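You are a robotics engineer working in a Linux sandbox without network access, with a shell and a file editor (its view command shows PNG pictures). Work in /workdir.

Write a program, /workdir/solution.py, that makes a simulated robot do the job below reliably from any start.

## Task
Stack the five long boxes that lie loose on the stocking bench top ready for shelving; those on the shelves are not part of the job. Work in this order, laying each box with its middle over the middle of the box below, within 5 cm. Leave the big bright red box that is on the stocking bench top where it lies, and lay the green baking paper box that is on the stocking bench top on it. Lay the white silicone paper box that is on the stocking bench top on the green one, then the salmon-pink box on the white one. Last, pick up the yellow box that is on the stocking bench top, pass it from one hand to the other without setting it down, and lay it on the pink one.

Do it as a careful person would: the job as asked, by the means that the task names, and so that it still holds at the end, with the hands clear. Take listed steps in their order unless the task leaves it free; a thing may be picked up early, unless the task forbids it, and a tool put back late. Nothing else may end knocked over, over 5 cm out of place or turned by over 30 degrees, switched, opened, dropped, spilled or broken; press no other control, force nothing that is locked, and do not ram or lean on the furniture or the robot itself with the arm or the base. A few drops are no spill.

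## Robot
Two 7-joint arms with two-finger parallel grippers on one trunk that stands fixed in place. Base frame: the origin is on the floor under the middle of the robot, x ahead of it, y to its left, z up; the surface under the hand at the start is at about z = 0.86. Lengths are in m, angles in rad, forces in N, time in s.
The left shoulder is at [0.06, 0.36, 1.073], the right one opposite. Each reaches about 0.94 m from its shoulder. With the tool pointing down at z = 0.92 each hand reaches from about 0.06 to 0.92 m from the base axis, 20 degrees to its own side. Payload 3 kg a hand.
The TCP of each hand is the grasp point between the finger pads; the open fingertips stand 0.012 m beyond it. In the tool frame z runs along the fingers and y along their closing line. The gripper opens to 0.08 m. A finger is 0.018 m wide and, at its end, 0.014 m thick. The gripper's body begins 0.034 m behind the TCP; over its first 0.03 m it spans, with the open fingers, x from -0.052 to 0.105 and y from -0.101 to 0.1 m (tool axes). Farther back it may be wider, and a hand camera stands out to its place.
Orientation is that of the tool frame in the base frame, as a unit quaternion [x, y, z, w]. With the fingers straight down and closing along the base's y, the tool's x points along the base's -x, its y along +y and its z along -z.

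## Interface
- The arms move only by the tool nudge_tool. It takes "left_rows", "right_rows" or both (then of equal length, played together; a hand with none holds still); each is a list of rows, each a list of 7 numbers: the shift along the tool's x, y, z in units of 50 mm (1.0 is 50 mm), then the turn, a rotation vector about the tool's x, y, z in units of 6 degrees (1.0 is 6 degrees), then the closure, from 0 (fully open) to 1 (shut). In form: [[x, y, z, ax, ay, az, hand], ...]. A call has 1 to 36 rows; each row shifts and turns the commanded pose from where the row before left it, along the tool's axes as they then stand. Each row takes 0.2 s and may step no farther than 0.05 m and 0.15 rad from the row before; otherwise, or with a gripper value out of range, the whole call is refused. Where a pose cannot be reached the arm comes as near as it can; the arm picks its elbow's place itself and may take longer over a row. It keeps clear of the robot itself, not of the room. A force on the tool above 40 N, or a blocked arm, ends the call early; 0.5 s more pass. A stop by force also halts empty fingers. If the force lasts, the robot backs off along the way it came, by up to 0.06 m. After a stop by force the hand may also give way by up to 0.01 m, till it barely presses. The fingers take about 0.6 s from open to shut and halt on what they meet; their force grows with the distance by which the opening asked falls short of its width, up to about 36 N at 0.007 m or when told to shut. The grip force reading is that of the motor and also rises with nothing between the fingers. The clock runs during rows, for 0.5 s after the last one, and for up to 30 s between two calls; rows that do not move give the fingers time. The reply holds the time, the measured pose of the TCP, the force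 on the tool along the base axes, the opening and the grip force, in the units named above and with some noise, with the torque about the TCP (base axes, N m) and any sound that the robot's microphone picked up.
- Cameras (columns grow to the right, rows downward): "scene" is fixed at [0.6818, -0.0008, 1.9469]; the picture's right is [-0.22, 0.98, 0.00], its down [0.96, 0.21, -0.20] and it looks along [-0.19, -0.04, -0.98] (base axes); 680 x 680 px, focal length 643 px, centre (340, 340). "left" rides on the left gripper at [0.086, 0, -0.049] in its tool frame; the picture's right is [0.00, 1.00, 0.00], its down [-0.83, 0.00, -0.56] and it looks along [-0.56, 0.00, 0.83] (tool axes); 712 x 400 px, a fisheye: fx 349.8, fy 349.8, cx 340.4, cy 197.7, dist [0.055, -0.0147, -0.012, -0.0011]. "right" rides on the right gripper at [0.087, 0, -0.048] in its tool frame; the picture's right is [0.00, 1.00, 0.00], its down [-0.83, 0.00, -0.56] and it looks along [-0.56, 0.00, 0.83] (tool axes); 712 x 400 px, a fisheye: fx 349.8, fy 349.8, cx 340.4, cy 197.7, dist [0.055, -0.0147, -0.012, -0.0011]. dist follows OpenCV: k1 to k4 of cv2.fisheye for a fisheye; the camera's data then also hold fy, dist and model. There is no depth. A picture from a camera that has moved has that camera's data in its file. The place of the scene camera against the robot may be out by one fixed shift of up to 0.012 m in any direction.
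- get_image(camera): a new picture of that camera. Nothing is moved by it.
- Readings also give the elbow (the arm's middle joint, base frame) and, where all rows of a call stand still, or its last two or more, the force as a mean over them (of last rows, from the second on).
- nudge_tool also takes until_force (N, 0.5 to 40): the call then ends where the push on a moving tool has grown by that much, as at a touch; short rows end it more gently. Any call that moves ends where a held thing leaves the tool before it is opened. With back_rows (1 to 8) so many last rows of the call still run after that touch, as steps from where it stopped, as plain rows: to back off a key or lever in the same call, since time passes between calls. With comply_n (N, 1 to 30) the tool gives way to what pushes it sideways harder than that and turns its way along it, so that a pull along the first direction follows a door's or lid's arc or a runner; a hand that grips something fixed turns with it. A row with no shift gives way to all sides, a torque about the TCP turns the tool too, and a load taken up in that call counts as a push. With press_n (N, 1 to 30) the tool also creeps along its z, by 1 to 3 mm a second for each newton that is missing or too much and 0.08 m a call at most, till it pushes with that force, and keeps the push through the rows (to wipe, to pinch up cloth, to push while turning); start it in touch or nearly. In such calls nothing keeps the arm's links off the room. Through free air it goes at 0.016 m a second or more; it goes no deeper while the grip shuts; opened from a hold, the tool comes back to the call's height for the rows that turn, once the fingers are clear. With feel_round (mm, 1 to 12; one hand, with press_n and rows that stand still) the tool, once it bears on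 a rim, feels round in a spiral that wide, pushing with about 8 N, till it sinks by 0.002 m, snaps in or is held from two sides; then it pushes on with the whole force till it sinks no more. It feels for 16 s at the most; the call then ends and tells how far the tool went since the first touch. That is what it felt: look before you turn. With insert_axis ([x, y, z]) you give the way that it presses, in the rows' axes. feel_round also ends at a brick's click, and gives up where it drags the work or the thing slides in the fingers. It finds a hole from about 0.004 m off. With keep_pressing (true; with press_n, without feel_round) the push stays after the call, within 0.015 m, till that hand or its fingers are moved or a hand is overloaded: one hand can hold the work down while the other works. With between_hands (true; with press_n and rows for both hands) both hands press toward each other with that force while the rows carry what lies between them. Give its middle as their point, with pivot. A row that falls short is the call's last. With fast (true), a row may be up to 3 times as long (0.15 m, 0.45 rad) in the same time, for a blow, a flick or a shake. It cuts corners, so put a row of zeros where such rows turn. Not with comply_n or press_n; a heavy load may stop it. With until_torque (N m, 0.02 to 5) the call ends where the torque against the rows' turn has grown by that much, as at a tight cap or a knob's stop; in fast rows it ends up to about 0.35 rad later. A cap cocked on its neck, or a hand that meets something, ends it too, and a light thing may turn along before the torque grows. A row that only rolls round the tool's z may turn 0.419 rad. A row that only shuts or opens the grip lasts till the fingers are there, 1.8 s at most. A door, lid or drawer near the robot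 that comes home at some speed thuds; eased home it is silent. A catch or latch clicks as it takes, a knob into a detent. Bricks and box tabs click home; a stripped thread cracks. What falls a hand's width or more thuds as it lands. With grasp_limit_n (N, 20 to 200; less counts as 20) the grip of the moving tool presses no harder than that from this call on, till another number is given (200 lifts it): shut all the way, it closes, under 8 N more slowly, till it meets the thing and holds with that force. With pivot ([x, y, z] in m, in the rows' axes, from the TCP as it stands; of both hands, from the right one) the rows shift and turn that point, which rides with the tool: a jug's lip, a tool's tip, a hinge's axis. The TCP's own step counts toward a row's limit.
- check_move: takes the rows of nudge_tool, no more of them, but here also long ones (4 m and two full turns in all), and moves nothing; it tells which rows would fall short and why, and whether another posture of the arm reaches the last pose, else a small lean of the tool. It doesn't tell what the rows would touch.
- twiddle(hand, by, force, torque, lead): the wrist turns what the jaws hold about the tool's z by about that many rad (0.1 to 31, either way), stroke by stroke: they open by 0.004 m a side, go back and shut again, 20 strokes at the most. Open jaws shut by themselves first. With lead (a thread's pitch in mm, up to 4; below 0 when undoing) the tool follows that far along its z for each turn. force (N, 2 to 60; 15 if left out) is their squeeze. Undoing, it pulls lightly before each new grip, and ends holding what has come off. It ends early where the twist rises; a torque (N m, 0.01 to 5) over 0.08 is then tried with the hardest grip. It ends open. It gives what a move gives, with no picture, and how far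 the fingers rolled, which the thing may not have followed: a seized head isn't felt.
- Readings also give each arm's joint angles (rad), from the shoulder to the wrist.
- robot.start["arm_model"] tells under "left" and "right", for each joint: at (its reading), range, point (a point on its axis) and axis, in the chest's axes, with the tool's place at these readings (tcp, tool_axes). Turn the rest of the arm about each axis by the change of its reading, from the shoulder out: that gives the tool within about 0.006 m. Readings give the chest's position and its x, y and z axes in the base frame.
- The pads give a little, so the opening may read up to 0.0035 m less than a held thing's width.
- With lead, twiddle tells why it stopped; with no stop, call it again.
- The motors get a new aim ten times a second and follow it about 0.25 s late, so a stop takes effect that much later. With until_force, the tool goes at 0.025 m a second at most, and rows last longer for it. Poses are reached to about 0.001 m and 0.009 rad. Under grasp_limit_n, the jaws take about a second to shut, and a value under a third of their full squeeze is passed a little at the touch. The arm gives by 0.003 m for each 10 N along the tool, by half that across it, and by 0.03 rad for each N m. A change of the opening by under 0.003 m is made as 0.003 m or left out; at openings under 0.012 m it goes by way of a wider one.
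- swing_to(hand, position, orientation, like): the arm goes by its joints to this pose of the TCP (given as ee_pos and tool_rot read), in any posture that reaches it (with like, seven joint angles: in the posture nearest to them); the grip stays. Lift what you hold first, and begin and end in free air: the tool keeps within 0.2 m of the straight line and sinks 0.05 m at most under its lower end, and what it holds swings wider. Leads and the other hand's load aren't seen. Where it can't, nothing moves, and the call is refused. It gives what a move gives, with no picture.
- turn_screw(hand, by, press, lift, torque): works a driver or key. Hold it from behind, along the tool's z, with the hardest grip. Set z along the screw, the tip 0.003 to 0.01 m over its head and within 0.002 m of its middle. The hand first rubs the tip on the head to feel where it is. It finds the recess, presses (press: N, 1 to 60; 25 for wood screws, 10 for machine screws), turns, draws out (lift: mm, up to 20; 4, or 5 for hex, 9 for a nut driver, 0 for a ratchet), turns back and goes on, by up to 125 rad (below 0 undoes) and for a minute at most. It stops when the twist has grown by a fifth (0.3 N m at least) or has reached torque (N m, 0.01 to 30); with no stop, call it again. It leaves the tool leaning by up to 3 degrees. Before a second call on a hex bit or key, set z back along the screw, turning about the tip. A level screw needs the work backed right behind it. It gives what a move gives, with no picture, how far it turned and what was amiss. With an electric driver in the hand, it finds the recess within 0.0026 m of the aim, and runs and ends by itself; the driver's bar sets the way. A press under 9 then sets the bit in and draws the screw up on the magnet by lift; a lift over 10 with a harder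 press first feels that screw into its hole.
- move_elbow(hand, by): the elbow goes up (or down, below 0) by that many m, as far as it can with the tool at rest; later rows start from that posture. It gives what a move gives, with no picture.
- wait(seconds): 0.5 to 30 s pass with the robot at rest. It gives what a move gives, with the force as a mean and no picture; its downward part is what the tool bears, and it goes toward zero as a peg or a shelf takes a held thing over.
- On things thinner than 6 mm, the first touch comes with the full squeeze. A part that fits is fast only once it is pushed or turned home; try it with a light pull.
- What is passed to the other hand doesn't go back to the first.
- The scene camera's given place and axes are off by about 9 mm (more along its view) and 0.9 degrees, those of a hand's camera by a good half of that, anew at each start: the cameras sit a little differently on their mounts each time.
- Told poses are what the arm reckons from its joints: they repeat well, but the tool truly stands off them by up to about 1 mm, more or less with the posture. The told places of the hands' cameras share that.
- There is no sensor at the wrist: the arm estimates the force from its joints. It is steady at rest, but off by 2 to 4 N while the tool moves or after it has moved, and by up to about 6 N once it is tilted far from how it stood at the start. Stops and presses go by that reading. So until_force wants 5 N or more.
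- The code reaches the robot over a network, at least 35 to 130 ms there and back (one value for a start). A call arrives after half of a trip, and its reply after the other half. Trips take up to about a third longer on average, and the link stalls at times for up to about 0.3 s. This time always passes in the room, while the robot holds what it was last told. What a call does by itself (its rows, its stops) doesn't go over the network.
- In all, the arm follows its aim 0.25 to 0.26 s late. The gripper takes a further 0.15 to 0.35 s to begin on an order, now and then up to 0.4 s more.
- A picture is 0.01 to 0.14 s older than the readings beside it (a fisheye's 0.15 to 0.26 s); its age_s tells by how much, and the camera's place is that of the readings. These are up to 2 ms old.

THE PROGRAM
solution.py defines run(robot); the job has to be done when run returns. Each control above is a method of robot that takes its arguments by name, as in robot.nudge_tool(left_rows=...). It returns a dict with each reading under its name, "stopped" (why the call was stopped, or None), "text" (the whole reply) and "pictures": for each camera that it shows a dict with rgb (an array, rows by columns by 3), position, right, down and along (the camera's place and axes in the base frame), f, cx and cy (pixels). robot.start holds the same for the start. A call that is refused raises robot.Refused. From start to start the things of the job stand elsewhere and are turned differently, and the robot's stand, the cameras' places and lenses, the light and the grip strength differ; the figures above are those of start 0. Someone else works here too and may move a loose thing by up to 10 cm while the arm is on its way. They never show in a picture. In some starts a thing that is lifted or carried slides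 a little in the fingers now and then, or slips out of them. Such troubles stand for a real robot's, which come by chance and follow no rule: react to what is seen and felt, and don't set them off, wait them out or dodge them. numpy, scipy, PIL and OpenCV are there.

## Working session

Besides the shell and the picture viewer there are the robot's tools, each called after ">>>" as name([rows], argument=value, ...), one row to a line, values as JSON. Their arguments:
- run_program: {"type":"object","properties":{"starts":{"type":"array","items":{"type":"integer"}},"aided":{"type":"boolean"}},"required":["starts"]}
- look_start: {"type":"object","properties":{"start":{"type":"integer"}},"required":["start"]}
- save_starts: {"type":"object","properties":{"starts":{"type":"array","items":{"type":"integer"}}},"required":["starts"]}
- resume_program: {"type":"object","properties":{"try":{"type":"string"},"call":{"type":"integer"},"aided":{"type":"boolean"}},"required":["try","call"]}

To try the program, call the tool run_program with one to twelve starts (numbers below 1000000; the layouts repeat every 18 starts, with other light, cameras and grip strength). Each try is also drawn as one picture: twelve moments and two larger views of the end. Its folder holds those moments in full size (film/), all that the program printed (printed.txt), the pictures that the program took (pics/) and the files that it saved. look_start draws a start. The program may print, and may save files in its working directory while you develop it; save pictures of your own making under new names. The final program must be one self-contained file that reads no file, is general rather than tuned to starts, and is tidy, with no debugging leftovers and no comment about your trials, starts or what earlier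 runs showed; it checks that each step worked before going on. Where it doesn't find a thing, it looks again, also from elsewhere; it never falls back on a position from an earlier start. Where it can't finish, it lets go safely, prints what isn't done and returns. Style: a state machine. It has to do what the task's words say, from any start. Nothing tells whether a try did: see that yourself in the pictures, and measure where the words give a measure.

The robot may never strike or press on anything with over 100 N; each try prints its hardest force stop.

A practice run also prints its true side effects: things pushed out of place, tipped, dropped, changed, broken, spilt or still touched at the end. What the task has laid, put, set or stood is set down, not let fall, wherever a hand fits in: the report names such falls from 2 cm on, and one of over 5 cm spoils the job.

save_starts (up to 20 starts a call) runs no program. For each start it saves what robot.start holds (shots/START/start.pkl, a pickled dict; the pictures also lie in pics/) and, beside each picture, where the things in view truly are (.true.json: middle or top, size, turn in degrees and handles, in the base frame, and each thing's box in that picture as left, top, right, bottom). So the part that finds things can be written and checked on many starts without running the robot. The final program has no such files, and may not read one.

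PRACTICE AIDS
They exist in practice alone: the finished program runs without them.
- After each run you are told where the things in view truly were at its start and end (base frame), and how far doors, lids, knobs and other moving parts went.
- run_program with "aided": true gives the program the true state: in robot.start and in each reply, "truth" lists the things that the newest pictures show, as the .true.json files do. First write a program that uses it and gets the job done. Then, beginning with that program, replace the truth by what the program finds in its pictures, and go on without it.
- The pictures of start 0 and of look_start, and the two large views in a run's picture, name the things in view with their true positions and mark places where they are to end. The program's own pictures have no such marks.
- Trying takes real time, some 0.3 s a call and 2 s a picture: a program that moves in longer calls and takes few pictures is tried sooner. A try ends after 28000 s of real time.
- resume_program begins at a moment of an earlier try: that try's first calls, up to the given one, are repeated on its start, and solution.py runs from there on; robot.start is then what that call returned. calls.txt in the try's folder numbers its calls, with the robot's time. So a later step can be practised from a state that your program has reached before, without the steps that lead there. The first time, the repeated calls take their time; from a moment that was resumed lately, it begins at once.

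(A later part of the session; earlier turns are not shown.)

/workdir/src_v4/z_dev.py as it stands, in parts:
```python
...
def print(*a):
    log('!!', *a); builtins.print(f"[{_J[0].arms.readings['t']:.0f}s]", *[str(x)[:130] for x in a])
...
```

>>> run_program(starts=[720000,720001,720002,720003,720004,720005,720006,720007,720008])

```text
start 720000: the program ran to its end; ended at 296 s after 167 calls; force stops 0; side effects: none; picture: runs/071_start720000/film.png
truly, at the start (base frame, m): baking paper box middle [0.465, -0.147, 0.889], turned -93.0 degrees; zip bag box middle [0.67, -0.251, 0.891], turned 78.0 degrees; silicone paper box middle [0.832, -0.12, 0.885], turned -97.0 degrees; kitchen foil box middle [0.755, 0.23, 0.888], turned -90.0 degrees; cling film box middle [0.525, 0.251, 0.885], turned 77.0 degrees; front carton flap middle [0.894, 0.205, 1.007], turned to 128.0 degrees (shut 0.0, open 150.0); delivery note middle [0.71, 0.42, 0.86], turned -94.0 degrees
truly, at the end (base frame, m): baking paper box middle [0.67, -0.251, 0.95], turned -101.0 degrees; zip bag box middle [0.67, -0.251, 0.891], turned 79.0 degrees; silicone paper box middle [0.669, -0.251, 1.004], turned -101.0 degrees; kitchen foil box middle [0.669, -0.25, 1.057], turned -101.0 degrees; cling film box middle [0.669, -0.252, 1.109], turned 79.0 degrees; ink pad middle [0.52, 0.55, 0.868], turned -90.0 degrees; sponge middle [0.52, 0.7, 0.876]
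truly, parts that move: front carton flap turns from 0 (shut) to 150 (open) degrees: 128 at the start, 128 to 128.1 on the way, 128.1 at the end; right carton flap turns from 0 (shut) to 150 (open) degrees: 112 at the start, 112 to 112 on the way, 112 at the end; right cupboard door turns from 0 (shut) to 105 (open) degrees: 0 at the start, 0 to 0 on the way, 0 at the end; left carton flap turns from 0 (shut) to 150 (open) degrees: 108 at the start, 108 to 108 on the way, 108 at the end; clear key slides from 0 (shut) to 4 (open) mm: -0 at the start, -0 to -0 on the way, -0 at the end; back carton flap turns from 0 (shut) to 150 (open) degrees: 102 at the start, 102 to 102 on the way, 102 at the end; print key slides from 0 (shut) to 4 (open) mm: -0 at the start, -0 to -0 on the way, -0 at the end
Setback in aim: the right hand did not get there: stopped in row 7 (right hand): the held thing left the tool; the commanded pose is now the measured one
The five boxes are stacked.

start 720001: the program ran to its end; ended at 216 s after 125 calls; force stops 0; side effects: none; picture: runs/071_start720001/film.png
truly, at the start (base frame, m): baking paper box middle [0.413, -0.263, 0.889], turned -94.0 degrees; zip bag box middle [0.566, -0.36, 0.891], turned 94.0 degrees; silicone paper box middle [0.709, -0.268, 0.885], turned -87.0 degrees; kitchen foil box middle [0.705, 0.18, 0.888], turned -90.0 degrees; cling film box middle [0.467, 0.108, 0.885], turned 7.0 degrees; front carton flap middle [0.844, 0.155, 1.007], turned to 128.0 degrees (shut 0.0, open 150.0)
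truly, at the end (base frame, m): baking paper box middle [0.567, -0.36, 0.95], turned -86.0 degrees; zip bag box middle [0.566, -0.36, 0.891], turned 94.0 degrees; silicone paper box middle [0.566, -0.36, 1.004], turned -86.0 degrees; kitchen foil box middle [0.565, -0.35, 1.056], turned -86.0 degrees; cling film box middle [0.563, -0.349, 1.109], turned 94.0 degrees; sponge middle [0.47, 0.65, 0.876]; ink pad middle [0.47, 0.5, 0.868], turned -90.0 degrees
truly, parts that move: front carton flap turns from 0 (shut) to 150 (open) degrees: 128 at the start, 128 to 128 on the way, 128 at the end; right carton flap turns from 0 (shut) to 150 (open) degrees: 112 at the start, 112 to 112 on the way, 112 at the end; left carton flap turns from 0 (shut) to 150 (open) degrees: 108 at the start, 108 to 108 on the way, 108 at the end; clear key slides from 0 (shut) to 4 (open) mm: -0 at the start, -0 to -0 on the way, -0 at the end; back carton flap turns from 0 (shut) to 150 (open) degrees: 102 at the start, 102 to 102 on the way, 102 at the end
The five boxes are stacked.

start 720002: the program ran to its end; ended at 206 s after 123 calls; force stops 0; side effects: none; picture: runs/071_start720002/film.png
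truly, at the start (base frame, m): baking paper box middle [0.528, 0.048, 0.889], turned 3.0 degrees; zip bag box middle [0.591, -0.198, 0.891], turned 102.0 degrees; silicone paper box middle [0.78, -0.118, 0.885], turned -88.0 degrees; kitchen foil box middle [0.705, 0.28, 0.888], turned -90.0 degrees; cling film box middle [0.509, 0.205, 0.885], turned -29.0 degrees; front carton flap middle [0.844, 0.255, 1.007], turned to 128.0 degrees (shut 0.0, open 150.0); delivery note middle [0.66, 0.47, 0.86], turned -94.0 degrees; rubber stamp middle [0.78, 0.465, 0.899], turned -82.0 degrees
truly, at the end (base frame, m): baking paper box middle [0.591, -0.197, 0.95], turned -78.0 degrees; zip bag box middle [0.591, -0.198, 0.891], turned 102.0 degrees; silicone paper box middle [0.591, -0.196, 1.004], turned -78.0 degrees; kitchen foil box middle [0.594, -0.196, 1.056], turned -78.0 degrees; cling film box middle [0.597, -0.195, 1.109], turned -78.0 degrees; ink pad middle [0.47, 0.6, 0.868], turned -90.0 degrees; sponge middle [0.47, 0.75, 0.876]
truly, parts that move: front carton flap turns from 0 (shut) to 150 (open) degrees: 128 at the start, 128 to 128 on the way, 128 at the end; right carton flap turns from 0 (shut) to 150 (open) degrees: 112 at the start, 112 to 112 on the way, 112 at the end; left carton flap turns from 0 (shut) to 150 (open) degrees: 108 at the start, 108 to 108 on the way, 108 at the end; clear key slides from 0 (shut) to 4 (open) mm: -0 at the start, -0 to -0 on the way, -0 at the end; station power switch turns from -12 (shut) to 12 (open) degrees: 12 at the start, 12 to 12 on the way, 12 at the end
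Setback in grasp: the green box sat badly in the fingers
The five boxes are stacked.

start 720003: the program ran to its end; ended at 243 s after 141 calls; force stops 0; side effects: none; picture: runs/071_start720003/film.png
truly, at the start (base frame, m): baking paper box middle [0.487, -0.232, 0.889], turned -66.0 degrees; zip bag box middle [0.684, -0.181, 0.891], turned 88.0 degrees; silicone paper box middle [0.79, -0.2, 0.885], turned -90.0 degrees; kitchen foil box middle [0.755, 0.18, 0.888], turned -90.0 degrees; cling film box middle [0.499, 0.217, 0.885], turned 107.0 degrees; front carton flap middle [0.894, 0.155, 1.007], turned to 128.0 degrees (shut 0.0, open 150.0); delivery note middle [0.71, 0.37, 0.86], turned -94.0 degrees; right carton flap middle [1.005, -0.019, 1.01], turned to 112.0 degrees (shut 0.0, open 150.0)
truly, at the end (base frame, m): baking paper box middle [0.683, -0.181, 0.951], turned -92.0 degrees; zip bag box middle [0.684, -0.181, 0.891], turned 88.0 degrees; silicone paper box middle [0.683, -0.181, 1.004], turned -92.0 degrees; kitchen foil box middle [0.68, -0.178, 1.057], turned -92.0 degrees; cling film box middle [0.68, -0.177, 1.109], turned 88.0 degrees; sponge middle [0.52, 0.65, 0.876]; ink pad middle [0.52, 0.5, 0.868], turned -90.0 degrees
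truly, parts that move: front carton flap turns from 0 (shut) to 150 (open) degrees: 128 at the start, 128 to 128 on the way, 128 at the end; right carton flap turns from 0 (shut) to 150 (open) degrees: 112 at the start, 112 to 112 on the way, 112 at the end; right cupboard door turns from 0 (shut) to 105 (open) degrees: 0 at the start, 0 to 0 on the way, 0 at the end; left carton flap turns from 0 (shut) to 150 (open) degrees: 108 at the start, 108 to 108 on the way, 108 at the end; clear key slides from 0 (shut) to 4 (open) mm: -0 at the start, -0 to -0 on the way, -0 at the end
The five boxes are stacked.

start 720004: the program ran to its end; ended at 177 s after 105 calls; force stops 0; side effects: none; picture: runs/071_start720004/film.png
truly, at the start (base frame, m): baking paper box middle [0.506, -0.39, 0.889], turned -89.0 degrees; zip bag box middle [0.672, -0.485, 0.891], turned 98.0 degrees; silicone paper box middle [0.8, -0.183, 0.885], turned -88.0 degrees; kitchen foil box middle [0.705, 0.08, 0.888], turned -90.0 degrees; cling film box middle [0.413, 0.172, 0.885], turned -95.0 degrees; front carton flap middle [0.844, 0.055, 1.007], turned to 128.0 degrees (shut 0.0, open 150.0); delivery note middle [0.66, 0.27, 0.86], turned -94.0 degrees; rubber stamp middle [0.78, 0.265, 0.899], turned -82.0 degrees; ink pad middle [0.47, 0.4, 0.868], turned -90.0 degrees
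truly, at the end (base frame, m): baking paper box middle [0.675, -0.485, 0.95], turned -82.0 degrees; zip bag box middle [0.672, -0.485, 0.891], turned 98.0 degrees; silicone paper box middle [0.675, -0.485, 1.004], turned -82.0 degrees; kitchen foil box middle [0.677, -0.486, 1.056], turned -82.0 degrees; cling film box middle [0.677, -0.483, 1.109], turned -82.0 degrees; sponge middle [0.47, 0.55, 0.876]; ink pad middle [0.47, 0.4, 0.868], turned -90.0 degrees
truly, parts that move: front carton flap turns from 0 (shut) to 150 (open) degrees: 128 at the start, 128 to 128 on the way, 128 at the end; right carton flap turns from 0 (shut) to 150 (open) degrees: 112 at the start, 112 to 112 on the way, 112 at the end; back carton flap turns from 0 (shut) to 150 (open) degrees: 102 at the start, 102 to 102 on the way, 102 at the end; left carton flap turns from 0 (shut) to 150 (open) degrees: 108 at the start, 108 to 108 on the way, 108 at the end; clear key slides from 0 (shut) to 4 (open) mm: -0 at the start, -0 to -0 on the way, -0 at the end; top bench drawer slides from 0 (shut) to 400 (open) mm: 0 at the start, 0 to 0 on the way, 0 at the end
The five boxes are stacked.

start 720005: the program ran to its end; ended at 405 s after 222 calls; force stops 0; side effects: none; picture: runs/071_start720005/film.png
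truly, at the start (base frame, m): baking paper box middle [0.447, -0.324, 0.889], turned 110.0 degrees; zip bag box middle [0.593, -0.29, 0.891], turned -90.0 degrees; silicone paper box middle [0.759, -0.269, 0.885], turned 89.0 degrees; kitchen foil box middle [0.705, 0.08, 0.888], turned -90.0 degrees; cling film box middle [0.498, 0.028, 0.885], turned -40.0 degrees; front carton flap middle [0.844, 0.055, 1.007], turned to 128.0 degrees (shut 0.0, open 150.0); delivery note middle [0.66, 0.27, 0.86], turned -94.0 degrees; rubber stamp middle [0.78, 0.265, 0.899], turned -82.0 degrees; handle bag roll middle [0.902, 0.057, 0.89], turned -90.0 degrees; handle bag roll middle [0.929, 0.057, 0.935], turned -90.0 degrees; right carton flap middle [0.955, -0.119, 1.01], turned to 112.0 degrees (shut 0.0, open 150.0)
truly, at the end (base frame, m): baking paper box middle [0.593, -0.29, 0.95], turned 90.0 degrees; zip bag box middle [0.593, -0.29, 0.891], turned -90.0 degrees; silicone paper box middle [0.592, -0.291, 1.004], turned 90.0 degrees; kitchen foil box middle [0.591, -0.287, 1.057], turned -90.0 degrees; cling film box middle [0.59, -0.288, 1.109], turned -90.0 degrees; sponge middle [0.47, 0.55, 0.876]; ink pad middle [0.47, 0.4, 0.868], turned -90.0 degrees
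truly, parts that move: front carton flap turns from 0 (shut) to 150 (open) degrees: 128 at the start, 128 to 128 on the way, 128 at the end; right carton flap turns from 0 (shut) to 150 (open) degrees: 112 at the start, 112 to 112 on the way, 112 at the end; back carton flap turns from 0 (shut) to 150 (open) degrees: 102 at the start, 102 to 102 on the way, 102 at the end; left carton flap turns from 0 (shut) to 150 (open) degrees: 108 at the start, 108 to 108 on the way, 108 at the end; clear key slides from 0 (shut) to 4 (open) mm: -0 at the start, -0 to -0 on the way, -0 at the end; station power switch turns from -12 (shut) to 12 (open) degrees: 12 at the start, 12 to 12 on the way, 12 at the end; print key slides from 0 (shut) to 4 (open) mm: -0 at the start, -0 to -0 on the way, -0 at the end
Setback in aim: the right hand did not get there: stopped in row 5 (right hand): the held thing left the tool; the commanded pose is now the measured one
Setback in aim: the right hand did not get there: stopped in row 19 (right hand): the held thing left the tool; the commanded pose is now the measured one
Setback in aim: the right hand did not get there: stopped in row 6 (right hand): the held thing left the tool; the commanded pose is now the measured one
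Setback in aim: the right hand did not get there: stopped in row 19 (right hand): the held thing left the tool; the commanded pose is now the measured one
Setback in lay: the right hand did not get there: stopped in row 8 (right hand): the held thing left the tool; the commanded pose is now the measured one
The five boxes are stacked.

start 720006: the program ran to its end; ended at 169 s after 105 calls; force stops 0; side effects: none; picture: runs/071_start720006/film.png
truly, at the start (base frame, m): baking paper box middle [0.437, -0.3, 0.889], turned 86.0 degrees; zip bag box middle [0.643, -0.29, 0.891], turned -90.0 degrees; silicone paper box middle [0.81, -0.329, 0.885], turned -105.0 degrees; kitchen foil box middle [0.755, 0.08, 0.888], turned -90.0 degrees; cling film box middle [0.531, 0.171, 0.885], turned -73.0 degrees; front carton flap middle [0.894, 0.055, 1.007], turned to 128.0 degrees (shut 0.0, open 150.0); delivery note middle [0.71, 0.27, 0.86], turned -94.0 degrees
truly, at the end (base frame, m): baking paper box middle [0.643, -0.291, 0.951], turned 90.0 degrees; zip bag box middle [0.643, -0.29, 0.891], turned -90.0 degrees; silicone paper box middle [0.643, -0.292, 1.004], turned -90.0 degrees; kitchen foil box middle [0.642, -0.289, 1.057], turned -91.0 degrees; cling film box middle [0.642, -0.286, 1.109], turned -90.0 degrees; sponge middle [0.52, 0.55, 0.876]; ink pad middle [0.52, 0.4, 0.868], turned -90.0 degrees
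truly, parts that move: front carton flap turns from 0 (shut) to 150 (open) degrees: 128 at the start, 128 to 128 on the way, 128 at the end; right cupboard door turns from 0 (shut) to 105 (open) degrees: 0 at the start, 0 to 0 on the way, 0 at the end; right carton flap turns from 0 (shut) to 150 (open) degrees: 112 at the start, 112 to 112 on the way, 112 at the end; left carton flap turns from 0 (shut) to 150 (open) degrees: 108 at the start, 108 to 108 on the way, 108 at the end; clear key slides from 0 (shut) to 4 (open) mm: -0 at the start, -0 to -0 on the way, -0 at the end; top bench drawer slides from 0 (shut) to 400 (open) mm: 0 at the start, 0 to 0 on the way, 0 at the end; print key slides from 0 (shut) to 4 (open) mm: -0 at the start, -0 to -0 on the way, -0 at the end; station power switch turns from -12 (shut) to 12 (open) degrees: 12 at the start, 12 to 12 on the way, 12 at the end
The five boxes are stacked.

start 720007: the program ran to its end; ended at 203 s after 122 calls; force stops 0; side effects: none; picture: runs/071_start720007/film.png
truly, at the start (base frame, m): baking paper box middle [0.397, -0.354, 0.889], turned -89.0 degrees; zip bag box middle [0.543, -0.29, 0.891], turned -90.0 degrees; silicone paper box middle [0.645, -0.387, 0.885], turned 101.0 degrees; kitchen foil box middle [0.655, 0.08, 0.888], turned -90.0 degrees; cling film box middle [0.444, 0.012, 0.885], turned -178.0 degrees; front carton flap middle [0.794, 0.055, 1.007], turned to 128.0 degrees (shut 0.0, open 150.0); delivery note middle [0.61, 0.27, 0.86], turned -94.0 degrees; rubber stamp middle [0.73, 0.265, 0.899], turned -82.0 degrees; handle bag roll middle [0.879, 0.057, 0.935], turned -90.0 degrees; handle bag roll middle [0.852, 0.057, 0.89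], turned -90.0 degrees; left carton flap middle [0.905, 0.226, 1.011], turned to 108.0 degrees (shut 0.0, open 150.0); right carton flap middle [0.905, -0.119, 1.01], turned to 112.0 degrees (shut 0.0, open 150.0)
truly, at the end (base frame, m): baking paper box middle [0.542, -0.29, 0.95], turned -90.0 degrees; zip bag box middle [0.543, -0.29, 0.891], turned -90.0 degrees; silicone paper box middle [0.542, -0.292, 1.004], turned 90.0 degrees; kitchen foil box middle [0.541, -0.291, 1.056], turned -90.0 degrees; cling film box middle [0.541, -0.291, 1.109], turned -90.0 degrees; sponge middle [0.42, 0.55, 0.876]; ink pad middle [0.42, 0.4, 0.868], turned -90.0 degrees; kitchen scale middle [0.655, 0.605, 0.869], turned 0.0 degrees
truly, parts that move: front carton flap turns from 0 (shut) to 150 (open) degrees: 128 at the start, 128 to 128 on the way, 128 at the end; left carton flap turns from 0 (shut) to 150 (open) degrees: 108 at the start, 108 to 108 on the way, 108 at the end; right carton flap turns from 0 (shut) to 150 (open) degrees: 112 at the start, 112 to 112 on the way, 112 at the end; clear key slides from 0 (shut) to 4 (open) mm: -0 at the start, -0 to -0 on the way, -0 at the end; print key slides from 0 (shut) to 4 (open) mm: -0 at the start, -0 to -0 on the way, -0 at the end
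The five boxes are stacked.

start 720008: the program ran to its end; ended at 222 s after 126 calls; force stops 0; side effects: none; picture: runs/071_start720008/film.png
truly, at the start (base frame, m): baking paper box middle [0.454, -0.048, 0.889], turned -96.0 degrees; zip bag box middle [0.659, -0.098, 0.891], turned -109.0 degrees; silicone paper box middle [0.824, -0.125, 0.885], turned 102.0 degrees; kitchen foil box middle [0.755, 0.28, 0.888], turned -90.0 degrees; cling film box middle [0.477, 0.332, 0.885], turned -69.0 degrees; front carton flap middle [0.894, 0.255, 1.007], turned to 128.0 degrees (shut 0.0, open 150.0)
truly, at the end (base frame, m): baking paper box middle [0.662, -0.099, 0.951], turned -109.0 degrees; zip bag box middle [0.659, -0.098, 0.891], turned -109.0 degrees; silicone paper box middle [0.66, -0.105, 1.004], turned 72.0 degrees; kitchen foil box middle [0.665, -0.099, 1.057], turned -108.0 degrees; cling film box middle [0.665, -0.1, 1.109], turned -108.0 degrees; ink pad middle [0.52, 0.6, 0.868], turned -90.0 degrees; sponge middle [0.52, 0.75, 0.876]
truly, parts that move: front carton flap turns from 0 (shut) to 150 (open) degrees: 128 at the start, 128 to 128 on the way, 128 at the end; right cupboard door turns from 0 (shut) to 105 (open) degrees: 0 at the start, 0 to 0 on the way, 0 at the end; right carton flap turns from 0 (shut) to 150 (open) degrees: 112 at the start, 112 to 112 on the way, 112 at the end; left carton flap turns from 0 (shut) to 150 (open) degrees: 108 at the start, 108 to 108 on the way, 108 at the end; clear key slides from 0 (shut) to 4 (open) mm: -0 at the start, -0 to -0 on the way, -0 at the end; top bench drawer slides from 0 (shut) to 400 (open) mm: 0 at the start, 0 to 0 on the way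, 0 at the end
Setback in pass: the left hand did not get there: stopped in row 8 (left hand): the held thing left the tool; the commanded pose is now the measured one
The five boxes are stacked.
```

>>> run_program(starts=[720009,720010,720011,720012,720013,720014,720015,720016,720017])

```text
start 720009: the program ran to its end; ended at 217 s after 125 calls; force stops 0; side effects: none; picture: runs/072_start720009/film.png
truly, at the start (base frame, m): baking paper box middle [0.434, -0.414, 0.889], turned 84.0 degrees; zip bag box middle [0.551, -0.31, 0.891], turned -94.0 degrees; silicone paper box middle [0.736, -0.342, 0.885], turned -92.0 degrees; kitchen foil box middle [0.755, 0.08, 0.888], turned -90.0 degrees; cling film box middle [0.504, 0.144, 0.885], turned -82.0 degrees; front carton flap middle [0.894, 0.055, 1.007], turned to 128.0 degrees (shut 0.0, open 150.0); delivery note middle [0.71, 0.27, 0.86], turned -94.0 degrees; rubber stamp middle [0.83, 0.265, 0.899], turned -82.0 degrees; handle bag roll middle [0.979, 0.057, 0.935], turned -90.0 degrees
truly, at the end (base frame, m): baking paper box middle [0.552, -0.31, 0.951], turned 86.0 degrees; zip bag box middle [0.551, -0.31, 0.891], turned -94.0 degrees; silicone paper box middle [0.554, -0.309, 1.004], turned -94.0 degrees; kitchen foil box middle [0.554, -0.308, 1.057], turned -94.0 degrees; cling film box middle [0.556, -0.31, 1.109], turned -94.0 degrees; sponge middle [0.52, 0.55, 0.876]; ink pad middle [0.52, 0.4, 0.868], turned -90.0 degrees
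truly, parts that move: front carton flap turns from 0 (shut) to 150 (open) degrees: 128 at the start, 128 to 128 on the way, 128 at the end; right cupboard door turns from 0 (shut) to 105 (open) degrees: 0 at the start, 0 to 0 on the way, 0 at the end; right carton flap turns from 0 (shut) to 150 (open) degrees: 112 at the start, 112 to 112 on the way, 112 at the end; left carton flap turns from 0 (shut) to 150 (open) degrees: 108 at the start, 108 to 108 on the way, 108 at the end; clear key slides from 0 (shut) to 4 (open) mm: -0 at the start, -0 to -0 on the way, -0 at the end; top bench drawer slides from 0 (shut) to 400 (open) mm: 0 at the start, 0 to 0 on the way, 0 at the end; print key slides from 0 (shut) to 4 (open) mm: -0 at the start, -0 to -0 on the way, -0 at the end; station power switch turns from -12 (shut) to 12 (open) degrees: 12 at the start, 12 to 12 on the way, 12 at the end
Setback in aim: the right hand did not get there: stopped in row 14 (right hand): the held thing left the tool; the commanded pose is now the measured one
The five boxes are stacked.

start 720010: the program ran to its end; ended at 209 s after 126 calls; force stops 0; side effects: none; picture: runs/072_start720010/film.png
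truly, at the start (base frame, m): baking paper box middle [0.469, -0.142, 0.889], turned -102.0 degrees; zip bag box middle [0.603, -0.129, 0.891], turned -91.0 degrees; silicone paper box middle [0.782, -0.199, 0.885], turned 77.0 degrees; kitchen foil box middle [0.755, 0.23, 0.888], turned -90.0 degrees; cling film box middle [0.518, 0.291, 0.885], turned 45.0 degrees; front carton flap middle [0.894, 0.205, 1.007], turned to 128.0 degrees (shut 0.0, open 150.0); delivery note middle [0.71, 0.42, 0.86], turned -94.0 degrees
truly, at the end (base frame, m): baking paper box middle [0.603, -0.129, 0.951], turned -91.0 degrees; zip bag box middle [0.603, -0.129, 0.891], turned -91.0 degrees; silicone paper box middle [0.602, -0.129, 1.004], turned 89.0 degrees; kitchen foil box middle [0.601, -0.128, 1.057], turned -91.0 degrees; cling film box middle [0.601, -0.128, 1.109], turned 89.0 degrees; ink pad middle [0.52, 0.55, 0.868], turned -90.0 degrees; sponge middle [0.52, 0.7, 0.876]
truly, parts that move: front carton flap turns from 0 (shut) to 150 (open) degrees: 128 at the start, 128 to 128 on the way, 128 at the end; right cupboard door turns from 0 (shut) to 105 (open) degrees: 0 at the start, 0 to 0 on the way, 0 at the end; right carton flap turns from 0 (shut) to 150 (open) degrees: 112 at the start, 112 to 112 on the way, 112 at the end; left carton flap turns from 0 (shut) to 150 (open) degrees: 108 at the start, 108 to 108 on the way, 108 at the end; clear key slides from 0 (shut) to 4 (open) mm: -0 at the start, -0 to -0 on the way, -0 at the end; back carton flap turns from 0 (shut) to 150 (open) degrees: 102 at the start, 102 to 102 on the way, 102 at the end; station power switch turns from -12 (shut) to 12 (open) degrees: 12 at the start, 12 to 12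 on the way, 12 at the end; print key slides from 0 (shut) to 4 (open) mm: -0 at the start, -0 to -0 on the way, -0 at the end
Setback in aim: the left hand did not get there: stopped in row 12 (left hand): the held thing left the tool; the commanded pose is now the measured one
The five boxes are stacked.

start 720011: the program ran to its end; ended at 225 s after 126 calls; force stops 0; side effects: none; picture: runs/072_start720011/film.png
truly, at the start (base frame, m): baking paper box middle [0.364, -0.094, 0.889], turned 102.0 degrees; zip bag box middle [0.543, -0.09, 0.891], turned -90.0 degrees; silicone paper box middle [0.697, -0.067, 0.885], turned -95.0 degrees; kitchen foil box middle [0.655, 0.28, 0.888], turned -90.0 degrees; cling film box middle [0.464, 0.343, 0.885], turned -72.0 degrees; front carton flap middle [0.794, 0.255, 1.007], turned to 128.0 degrees (shut 0.0, open 150.0); delivery note middle [0.61, 0.47, 0.86], turned -94.0 degrees; rubber stamp middle [0.73, 0.465, 0.899], turned -82.0 degrees; handle bag roll middle [0.879, 0.257, 0.935], turned -90.0 degrees; handle bag roll middle [0.852, 0.257, 0.89], turned -90.0 degrees; left carton flap middle [0.905, 0.426, 1.011], turned to 108.0 degrees (shut 0.0, open 150.0); clear key middle [0.793, 0.554, 0.901], slid to -0.0 (shut 0.0, open 0.004); open carton middle [0.905, 0.255, 0.916], turned -90.0 degrees; right carton flap middle [0.905, 0.081, 1.01], turned to 112.0 degrees (shut 0.0, open 150.0); ink pad middle [0.42, 0.6, 0.868], turned -90.0 degrees; handle bag roll middle [0.931, 0.255, 0.935], turned -90.0 degrees
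truly, at the end (base frame, m): baking paper box middle [0.544, -0.09, 0.951], turned 90.0 degrees; zip bag box middle [0.543, -0.09, 0.891], turned -90.0 degrees; silicone paper box middle [0.543, -0.09, 1.004], turned -90.0 degrees; kitchen foil box middle [0.542, -0.087, 1.057], turned -90.0 degrees; cling film box middle [0.544, -0.085, 1.109], turned -89.0 degrees; ink pad middle [0.42, 0.6, 0.868], turned -90.0 degrees; sponge middle [0.42, 0.75, 0.876]; delivery note middle [0.61, 0.47, 0.86], turned -94.0 degrees
truly, parts that move: front carton flap turns from 0 (shut) to 150 (open) degrees: 128 at the start, 128 to 128.1 on the way, 128.1 at the end; left carton flap turns from 0 (shut) to 150 (open) degrees: 108 at the start, 108 to 108 on the way, 108 at the end; clear key slides from 0 (shut) to 4 (open) mm: -0 at the start, -0 to -0 on the way, -0 at the end; right carton flap turns from 0 (shut) to 150 (open) degrees: 112 at the start, 112 to 112 on the way, 112 at the end; back carton flap turns from 0 (shut) to 150 (open) degrees: 102 at the start, 102 to 102 on the way, 102 at the end; print key slides from 0 (shut) to 4 (open) mm: -0 at the start, -0 to -0 on the way, -0 at the end; station power switch turns from -12 (shut) to 12 (open) degrees: 12 at the start, 12 to 12 on the way, 12 at the end
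Setback in aim: the right hand did not get there: stopped in row 4 (right hand): the held thing left the tool; the commanded pose is now the measured one
The five boxes are stacked.

start 720012: the program ran to its end; ended at 170 s after 105 calls; force stops 0; side effects: none; picture: runs/072_start720012/film.png
truly, at the start (base frame, m): baking paper box middle [0.407, -0.368, 0.889], turned 73.0 degrees; zip bag box middle [0.543, -0.29, 0.891], turned -90.0 degrees; silicone paper box middle [0.726, -0.367, 0.885], turned -85.0 degrees; kitchen foil box middle [0.655, 0.08, 0.888], turned -90.0 degrees; cling film box middle [0.434, 0.182, 0.885], turned 48.0 degrees; front carton flap middle [0.794, 0.055, 1.007], turned to 128.0 degrees (shut 0.0, open 150.0); delivery note middle [0.61, 0.27, 0.86], turned -94.0 degrees; rubber stamp middle [0.73, 0.265, 0.899], turned -82.0 degrees; handle bag roll middle [0.852, 0.057, 0.89], turned -90.0 degrees; handle bag roll middle [0.879, 0.057, 0.935], turned -90.0 degrees
truly, at the end (base frame, m): baking paper box middle [0.542, -0.291, 0.951], turned 90.0 degrees; zip bag box middle [0.543, -0.29, 0.891], turned -90.0 degrees; silicone paper box middle [0.54, -0.292, 1.004], turned -90.0 degrees; kitchen foil box middle [0.538, -0.291, 1.057], turned -91.0 degrees; cling film box middle [0.536, -0.291, 1.109], turned 90.0 degrees; sponge middle [0.42, 0.55, 0.876]; ink pad middle [0.42, 0.4, 0.868], turned -90.0 degrees; kitchen scale middle [0.655, 0.605, 0.869], turned 0.0 degrees
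truly, parts that move: front carton flap turns from 0 (shut) to 150 (open) degrees: 128 at the start, 128 to 128 on the way, 128 at the end; right carton flap turns from 0 (shut) to 150 (open) degrees: 112 at the start, 112 to 112 on the way, 112 at the end; left carton flap turns from 0 (shut) to 150 (open) degrees: 108 at the start, 108 to 108 on the way, 108 at the end; clear key slides from 0 (shut) to 4 (open) mm: -0 at the start, -0 to -0 on the way, -0 at the end; print key slides from 0 (shut) to 4 (open) mm: -0 at the start, -0 to -0 on the way, -0 at the end; kitchen scale tare button slides from 0 (shut) to 2 (open) mm: -0 at the start, -0 to -0 on the way, -0 at the end; station power switch turns from -12 (shut) to 12 (open) degrees: 12 at the start, 12 to 12 on the way, 12 at the end
The five boxes are stacked.

start 720013: the program ran to its end; ended at 238 s after 143 calls; force stops 0; side effects: none; picture: runs/072_start720013/film.png
truly, at the start (base frame, m): baking paper box middle [0.51, -0.288, 0.889], turned -71.0 degrees; zip bag box middle [0.643, -0.14, 0.891], turned -90.0 degrees; silicone paper box middle [0.802, -0.197, 0.885], turned -117.0 degrees; kitchen foil box middle [0.755, 0.23, 0.888], turned -90.0 degrees; cling film box middle [0.59, 0.307, 0.885], turned -76.0 degrees; front carton flap middle [0.894, 0.205, 1.007], turned to 128.0 degrees (shut 0.0, open 150.0); delivery note middle [0.71, 0.42, 0.86], turned -94.0 degrees; rubber stamp middle [0.83, 0.415, 0.899], turned -82.0 degrees; handle bag roll middle [0.979, 0.207, 0.935], turned -90.0 degrees; handle bag roll middle [0.952, 0.207, 0.89], turned -90.0 degrees; left carton flap middle [1.005, 0.376, 1.011], turned to 108.0 degrees (shut 0.0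, open 150.0); right carton flap middle [1.005, 0.031, 1.01], turned to 112.0 degrees (shut 0.0, open 150.0)
truly, at the end (base frame, m): baking paper box middle [0.644, -0.139, 0.951], turned -90.0 degrees; zip bag box middle [0.643, -0.14, 0.891], turned -90.0 degrees; silicone paper box middle [0.645, -0.137, 1.004], turned -90.0 degrees; kitchen foil box middle [0.645, -0.136, 1.057], turned -90.0 degrees; cling film box middle [0.647, -0.136, 1.109], turned -90.0 degrees; ink pad middle [0.52, 0.55, 0.868], turned -90.0 degrees; sponge middle [0.52, 0.7, 0.876]
truly, parts that move: front carton flap turns from 0 (shut) to 150 (open) degrees: 128 at the start, 128 to 128 on the way, 128 at the end; left carton flap turns from 0 (shut) to 150 (open) degrees: 108 at the start, 108 to 108 on the way, 108 at the end; right carton flap turns from 0 (shut) to 150 (open) degrees: 112 at the start, 112 to 112 on the way, 112 at the end; right cupboard door turns from 0 (shut) to 105 (open) degrees: 0 at the start, 0 to 0 on the way, 0 at the end; clear key slides from 0 (shut) to 4 (open) mm: -0 at the start, -0 to -0 on the way, -0 at the end; station power switch turns from -12 (shut) to 12 (open) degrees: 12 at the start, 12 to 12 on the way, 12 at the end; print key slides from 0 (shut) to 4 (open) mm: -0 at the start, -0 to -0 on the way, -0 at the end
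Setback in grasp: the green box sat badly in the fingers
Setback in aim: the right hand did not get there: stopped in row 21 (right hand): the held thing left the tool; the commanded pose is now the measured one
The five boxes are stacked.

start 720014: the program ran to its end; ended at 240 s after 144 calls; force stops 0; side effects: bench box broken; picture: runs/072_start720014/film.png
truly, at the start (base frame, m): baking paper box middle [0.536, -0.255, 0.889], turned -90.0 degrees; zip bag box middle [0.702, -0.31, 0.891], turned 82.0 degrees; silicone paper box middle [0.862, -0.361, 0.885], turned -85.0 degrees; kitchen foil box middle [0.805, 0.13, 0.888], turned -90.0 degrees; cling film box middle [0.685, 0.194, 0.885], turned 88.0 degrees; front carton flap middle [0.944, 0.105, 1.007], turned to 128.0 degrees (shut 0.0, open 150.0); delivery note middle [0.76, 0.32, 0.86], turned -94.0 degrees
truly, at the end (base frame, m): baking paper box middle [0.704, -0.31, 0.95], turned -98.0 degrees; zip bag box middle [0.702, -0.31, 0.891], turned 82.0 degrees; silicone paper box middle [0.705, -0.308, 1.004], turned -98.0 degrees; kitchen foil box middle [0.705, -0.307, 1.056], turned -99.0 degrees; cling film box middle [0.703, -0.306, 1.109], turned 81.0 degrees; sponge middle [0.57, 0.6, 0.876]; ink pad middle [0.57, 0.45, 0.868], turned -90.0 degrees
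truly, parts that move: front carton flap turns from 0 (shut) to 150 (open) degrees: 128 at the start, 128 to 128 on the way, 128 at the end; right cupboard door turns from 0 (shut) to 105 (open) degrees: 0 at the start, 0 to 0 on the way, 0 at the end; right carton flap turns from 0 (shut) to 150 (open) degrees: 112 at the start, 112 to 112 on the way, 112 at the end; left carton flap turns from 0 (shut) to 150 (open) degrees: 108 at the start, 108 to 108 on the way, 108 at the end; clear key slides from 0 (shut) to 4 (open) mm: -0 at the start, -0 to -0 on the way, -0 at the end; print key slides from 0 (shut) to 4 (open) mm: -0 at the start, -0 to -0 on the way, -0 at the end; station power switch turns from -12 (shut) to 12 (open) degrees: 12 at the start, 12 to 12 on the way, 12 at the end
Setback in pass: the left hand did not get there: stopped in row 7 (left hand): the held thing left the tool; the commanded pose is now the measured one
The five boxes are stacked.

start 720015: the program ran to its end; ended at 207 s after 122 calls; force stops 0; side effects: none; picture: runs/072_start720015/film.png
truly, at the start (base frame, m): baking paper box middle [0.491, -0.325, 0.889], turned 86.0 degrees; zip bag box middle [0.658, -0.383, 0.891], turned -86.0 degrees; silicone paper box middle [0.749, -0.221, 0.885], turned 93.0 degrees; kitchen foil box middle [0.705, 0.13, 0.888], turned -90.0 degrees; cling film box middle [0.451, 0.153, 0.885], turned -99.0 degrees; front carton flap middle [0.844, 0.105, 1.007], turned to 128.0 degrees (shut 0.0, open 150.0); delivery note middle [0.66, 0.32, 0.86], turned -94.0 degrees; rubber stamp middle [0.78, 0.315, 0.899], turned -82.0 degrees; handle bag roll middle [0.929, 0.107, 0.935], turned -90.0 degrees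; handle bag roll middle [0.902, 0.107, 0.89], turned -90.0 degrees
truly, at the end (base frame, m): baking paper box middle [0.659, -0.382, 0.95], turned 94.0 degrees; zip bag box middle [0.658, -0.383, 0.891], turned -86.0 degrees; silicone paper box middle [0.659, -0.383, 1.004], turned 94.0 degrees; kitchen foil box middle [0.658, -0.385, 1.056], turned -86.0 degrees; cling film box middle [0.659, -0.384, 1.109], turned -86.0 degrees; sponge middle [0.47, 0.6, 0.876]; ink pad middle [0.47, 0.45, 0.868], turned -90.0 degrees
truly, parts that move: front carton flap turns from 0 (shut) to 150 (open) degrees: 128 at the start, 128 to 128.1 on the way, 128.1 at the end; right carton flap turns from 0 (shut) to 150 (open) degrees: 112 at the start, 112 to 112 on the way, 112 at the end; back carton flap turns from 0 (shut) to 150 (open) degrees: 102 at the start, 102 to 102 on the way, 102 at the end; left carton flap turns from 0 (shut) to 150 (open) degrees: 108 at the start, 108 to 108 on the way, 108 at the end; top bench drawer slides from 0 (shut) to 400 (open) mm: 0 at the start, 0 to 0 on the way, 0 at the end; clear key slides from 0 (shut) to 4 (open) mm: -0 at the start, -0 to -0 on the way, -0 at the end
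The five boxes are stacked.

start 720016: the program ran to its end; ended at 291 s after 169 calls; force stops 0; side effects: none; picture: runs/072_start720016/film.png
truly, at the start (base frame, m): baking paper box middle [0.41, -0.116, 0.889], turned -90.0 degrees; zip bag box middle [0.524, -0.139, 0.891], turned 99.0 degrees; silicone paper box middle [0.694, -0.262, 0.885], turned 74.0 degrees; kitchen foil box middle [0.655, 0.23, 0.888], turned -90.0 degrees; cling film box middle [0.445, 0.262, 0.885], turned -63.0 degrees; front carton flap middle [0.794, 0.205, 1.007], turned to 128.0 degrees (shut 0.0, open 150.0); delivery note middle [0.61, 0.42, 0.86], turned -94.0 degrees; rubber stamp middle [0.73, 0.415, 0.899], turned -82.0 degrees; handle bag roll middle [0.852, 0.207, 0.89], turned -90.0 degrees; handle bag roll middle [0.879, 0.207, 0.935], turned -90.0 degrees; display tray middle [0.915, -0.2, 0.88], turned -89.0 degrees; small bag roll middle [0.91, -0.435, 0.886], turned 1.0 degrees; right carton flap middle [0.905, 0.031, 1.01], turned to 112.0 degrees (shut 0.0, open 150.0); open carton middle [0.905, 0.205, 0.916], turned -90.0 degrees; left carton flap middle [0.905, 0.376, 1.011], turned to 108.0 degrees (shut 0.0, open 150.0); handle bag roll middle [0.931, 0.205, 0.935], turned -90.0 degrees
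truly, at the end (base frame, m): baking paper box middle [0.524, -0.14, 0.951], turned -81.0 degrees; zip bag box middle [0.524, -0.139, 0.891], turned 99.0 degrees; silicone paper box middle [0.521, -0.139, 1.004], turned 100.0 degrees; kitchen foil box middle [0.518, -0.134, 1.057], turned -80.0 degrees; cling film box middle [0.518, -0.134, 1.109], turned -81.0 degrees; ink pad middle [0.42, 0.55, 0.868], turned -90.0 degrees; sponge middle [0.42, 0.7, 0.876]; delivery note middle [0.61, 0.42, 0.86], turned -94.0 degrees
truly, parts that move: front carton flap turns from 0 (shut) to 150 (open) degrees: 128 at the start, 128 to 128 on the way, 128 at the end; right carton flap turns from 0 (shut) to 150 (open) degrees: 112 at the start, 112 to 112 on the way, 112 at the end; left carton flap turns from 0 (shut) to 150 (open) degrees: 108 at the start, 108 to 108 on the way, 108 at the end; back carton flap turns from 0 (shut) to 150 (open) degrees: 102 at the start, 102 to 102 on the way, 102 at the end; clear key slides from 0 (shut) to 4 (open) mm: -0 at the start, -0 to -0 on the way, -0 at the end; print key slides from 0 (shut) to 4 (open) mm: -0 at the start, -0 to -0 on the way, -0 at the end; station power switch turns from -12 (shut) to 12 (open) degrees: 12 at the start, 12 to 12 on the way, 12 at the end; top bench drawer slides from 0 (shut) to 400 (open) mm: 0 at the start, 0 to 0 on the way, 0 at the end
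Setback in grasp: the yellow box sat badly in the fingers
Setback in pass: the left hand did not get there: stopped in row 9 (left hand): the held thing left the tool; the commanded pose is now the measured one
Setback in aim: the left hand did not get there: stopped in row 7 (left hand): the held thing left the tool; the commanded pose is now the measured one
The five boxes are stacked.

start 720017: the program ran to its end; ended at 180 s after 105 calls; force stops 0; side effects: none; picture: runs/072_start720017/film.png
truly, at the start (base frame, m): baking paper box middle [0.392, -0.181, 0.889], turned 79.0 degrees; zip bag box middle [0.587, -0.253, 0.891], turned 105.0 degrees; silicone paper box middle [0.74, -0.195, 0.885], turned -78.0 degrees; kitchen foil box middle [0.655, 0.23, 0.888], turned -90.0 degrees; cling film box middle [0.469, 0.269, 0.885], turned -79.0 degrees; front carton flap middle [0.794, 0.205, 1.007], turned to 128.0 degrees (shut 0.0, open 150.0); delivery note middle [0.61, 0.42, 0.86], turned -94.0 degrees
truly, at the end (base frame, m): baking paper box middle [0.589, -0.252, 0.951], turned 105.0 degrees; zip bag box middle [0.587, -0.253, 0.891], turned 105.0 degrees; silicone paper box middle [0.589, -0.252, 1.004], turned -75.0 degrees; kitchen foil box middle [0.589, -0.251, 1.057], turned -75.0 degrees; cling film box middle [0.589, -0.249, 1.109], turned -75.0 degrees; ink pad middle [0.42, 0.55, 0.868], turned -90.0 degrees; delivery note middle [0.613, 0.42, 0.86], turned -94.0 degrees
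truly, parts that move: front carton flap turns from 0 (shut) to 150 (open) degrees: 128 at the start, 128 to 128 on the way, 128 at the end; right carton flap turns from 0 (shut) to 150 (open) degrees: 112 at the start, 112 to 112 on the way, 112 at the end; left carton flap turns from 0 (shut) to 150 (open) degrees: 108 at the start, 108 to 108 on the way, 108 at the end; clear key slides from 0 (shut) to 4 (open) mm: -0 at the start, -0 to -0 on the way, -0 at the end; print key slides from 0 (shut) to 4 (open) mm: -0 at the start, -0 to -0 on the way, -0 at the end; station power switch turns from -12 (shut) to 12 (open) degrees: 12 at the start, 12 to 12 on the way, 12 at the end
The five boxes are stacked.
```

View /workdir/runs/072_start720014/film.png

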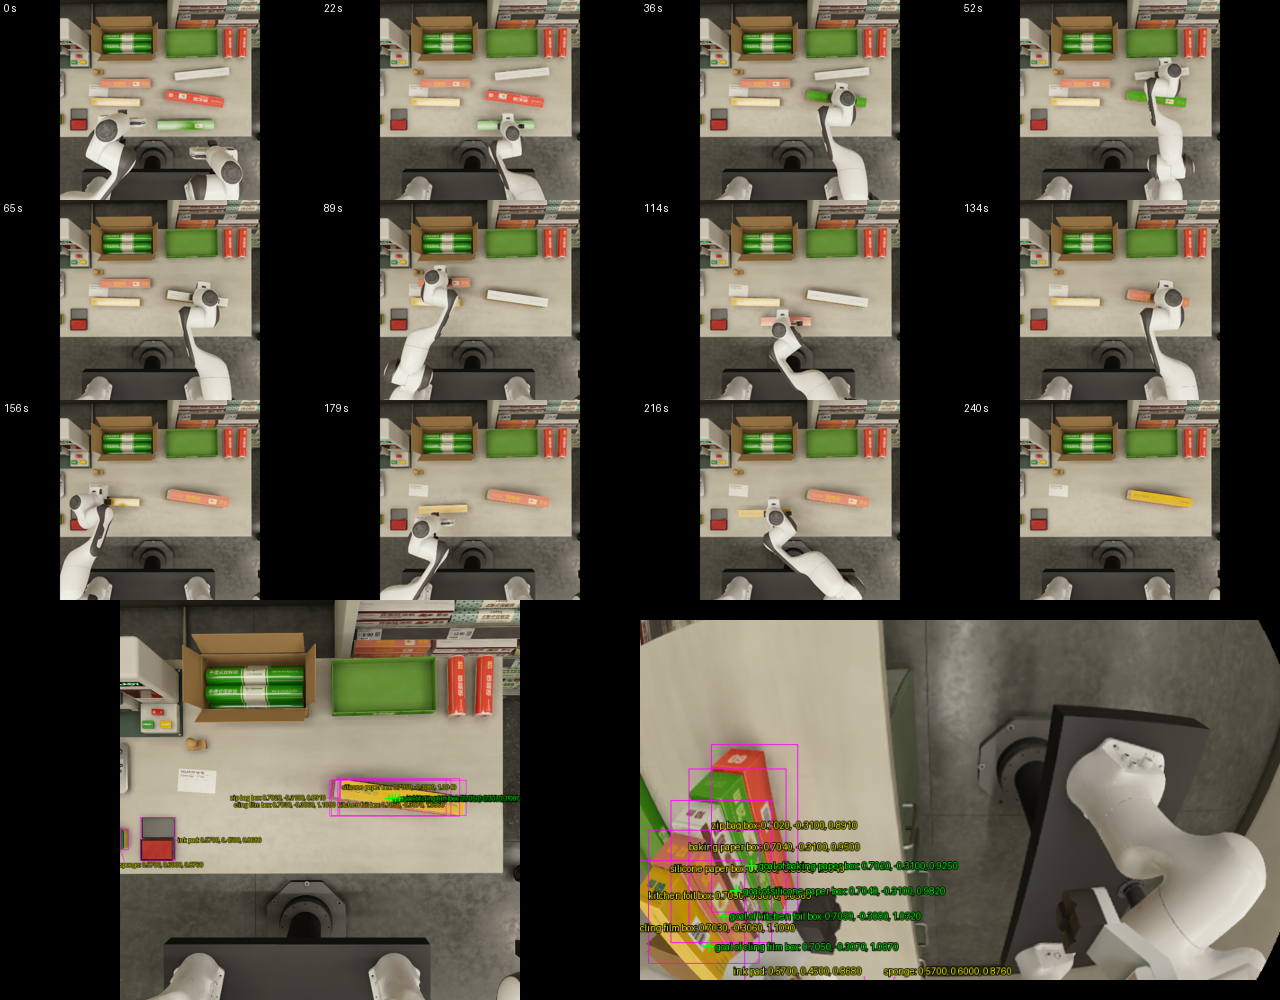

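```bash
cd /workdir && ls runs/072_start720014; sed -n '85,150p' runs/072_start720014/calls.txt | awk '{printf "%s:%s:%s  ", $1,$2,substr($4,1,3)} END{print ""}'; ls runs/072_start720014/pics | grep png | tail -26 | tr '\n' ' '; echo; cat dev/probe_read.py; grep -rl "broken" runs/*/printed.txt 2>/dev/null | head
```

```text
calls.txt
film
film.png
pics
printed.txt
solution.py
85:137.2:nud  86:139.0:nud  87:139.0:get  88:142.3:nud  89:145.8:nud  90:145.8:get  91:148.9:nud  92:148.9:get  93:152.1:nud  94:153.9:nud  95:155.7:nud  96:155.7:get  97:155.8:get  98:157.7:nud  99:159.5:nud  100:161.2:nud  101:164.8:nud  102:164.9:get  103:169.4:nud  104:169.4:get  105:173.2:nud  106:173.2:get  107:179.3:nud  108:179.4:get  109:183.0:nud  110:183.1:get  111:185.8:nud  112:185.8:get  113:189.0:nud  114:190.8:nud  115:192.6:nud  116:192.6:get  117:192.7:get  118:194.7:nud  119:195.6:nud  120:199.8:nud  121:199.9:get  122:201.9:nud  123:205.3:nud  124:206.7:nud  125:208.8:nud  126:209.8:nud  127:211.5:nud  128:213.1:nud  129:213.1:get  130:216.3:nud  131:221.6:nud  132:221.7:get  133:221.8:get  134:225.2:nud  135:225.3:get  136:227.7:nud  137:231.0:nud  138:231.0:get  139:233.0:nud  140:234.7:nud  141:236.5:nud  142:236.5:get  143:239.8:nud  144:239.8:get  
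091_right.png 093_scene.png 094_right.png 096_right.png 100_scene.png 104_right.png 108_left.png 110_left.png 115_scene.png 116_left.png 122_scene.png 124_left.png 126_left.png 129_left.png 131_left.png 133_left.png 138_scene.png 139_left.png 143_right.png 152_left.png 156_scene.png 157_right.png 159_right.png 162_scene.png 166_right.png 168_scene.png 
import numpy as np
from scipy.spatial.transform import Rotation
def run(robot):
    r=robot.start
    print("\n".join(l for l in r["text"].split("\n") if not l.startswith(("left","chest")))[:1200])
    print(np.round(Rotation.from_quat(r["right_tool_rot"]).as_matrix(),2).tolist())
```

```bash
cd /workdir && cat > dev/probe_grip.py <<'EOF'
def run(robot):
    r = robot.start
    print({k: r[k] for k in r if k == 't' or any(w in k for w in ('width', 'grasp', 'force', 'ee_pos', 'stopped', 'torque'))})
EOF
cp dev/probe_grip.py solution.py
```

```text
(no output)
```

>>> resume_program(try="072_start720014", call=125)

```text
start 720014: the program ran to its end; ended at 209 s after 0 calls; force stops 0; side effects: bench box broken; bench box is still touched; picture: runs/073_start720014/film.png
truly, at the start (base frame, m): baking paper box middle [0.536, -0.255, 0.889], turned -90.0 degrees; zip bag box middle [0.702, -0.31, 0.891], turned 82.0 degrees; silicone paper box middle [0.862, -0.361, 0.885], turned -85.0 degrees; kitchen foil box middle [0.805, 0.13, 0.888], turned -90.0 degrees; cling film box middle [0.685, 0.194, 0.885], turned 88.0 degrees; front carton flap middle [0.944, 0.105, 1.007], turned to 128.0 degrees (shut 0.0, open 150.0); delivery note middle [0.76, 0.32, 0.86], turned -94.0 degrees
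truly, at the end (base frame, m): baking paper box middle [0.704, -0.31, 0.95], turned -98.0 degrees; zip bag box middle [0.702, -0.31, 0.891], turned 82.0 degrees; silicone paper box middle [0.705, -0.308, 1.004], turned -98.0 degrees; kitchen foil box middle [0.705, -0.307, 1.057], turned -99.0 degrees; cling film box middle [0.618, 0.12, 0.952], turned 90.0 degrees; delivery note middle [0.762, 0.32, 0.86], turned -94.0 degrees; ink pad middle [0.57, 0.45, 0.868], turned -90.0 degrees; rubber stamp middle [0.88, 0.315, 0.899], turned -82.0 degrees; front carton flap middle [0.944, 0.105, 1.007], turned to 128.0 degrees (shut 0.0, open 150.0); handle bag roll middle [1.002, 0.107, 0.89], turned -90.0 degrees; clear key middle [0.943, 0.404, 0.901], slid to -0.0 (shut 0.0, open 0.004); handle bag roll middle [1.029, 0.107, 0.935], turned -90.0 degrees; open carton middle [1.055, 0.105, 0.916], turned -90.0 degrees; handle bag roll middle [1.055, 0.105, 0.89], turned -90.0 degrees; print key middle [0.943, 0.462, 0.901], slid to -0.0 (shut 0.0, open 0.004); sponge middle [0.57, 0.6, 0.876]
truly, parts that move: front carton flap turns from 0 (shut) to 150 (open) degrees: 128 at the start, 128 to 128 on the way, 128 at the end; right cupboard door turns from 0 (shut) to 105 (open) degrees: 0 at the start, 0 to 0 on the way, 0 at the end; right carton flap turns from 0 (shut) to 150 (open) degrees: 112 at the start, 112 to 112 on the way, 112 at the end; left carton flap turns from 0 (shut) to 150 (open) degrees: 108 at the start, 108 to 108 on the way, 108 at the end; clear key slides from 0 (shut) to 4 (open) mm: -0 at the start, -0 to -0 on the way, -0 at the end; left cupboard door turns from 0 (shut) to 105 (open) degrees: 0 at the start, 0 to 0 on the way, 0 at the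 end; top bench drawer slides from 0 (shut) to 400 (open) mm: 0 at the start, 0 to 0 on the way, 0 at the end; print key slides from 0 (shut) to 4 (open) mm: -0 at the start, -0 to -0 on the way, -0 at the end
{'stopped': None, 't': 208.8, 'left_ee_pos': [0.6197, 0.1667, 0.9609], 'left_contact_force': [0.7, 0.2, 1.5], 'left_mean force': [-0.42, 0.26, 0.75], 'left_ft_torque': [-0.15, 0.07, -0.13], 'left_gripper_width': 0.0797, 'left_grasp_force': 0.0, 'right_ee_pos': [0.6181, 0.0786, 0.9496], 'right_contact_force': [0.7, -0.3, 1.6], 'right_mean force': [1.41, 0.2, 1.52], 'right_ft_torque': [-0.02, -0.02, 0.11], 'right_gripper_width': 0.0452, 'right_grasp_force': 21.4}
```

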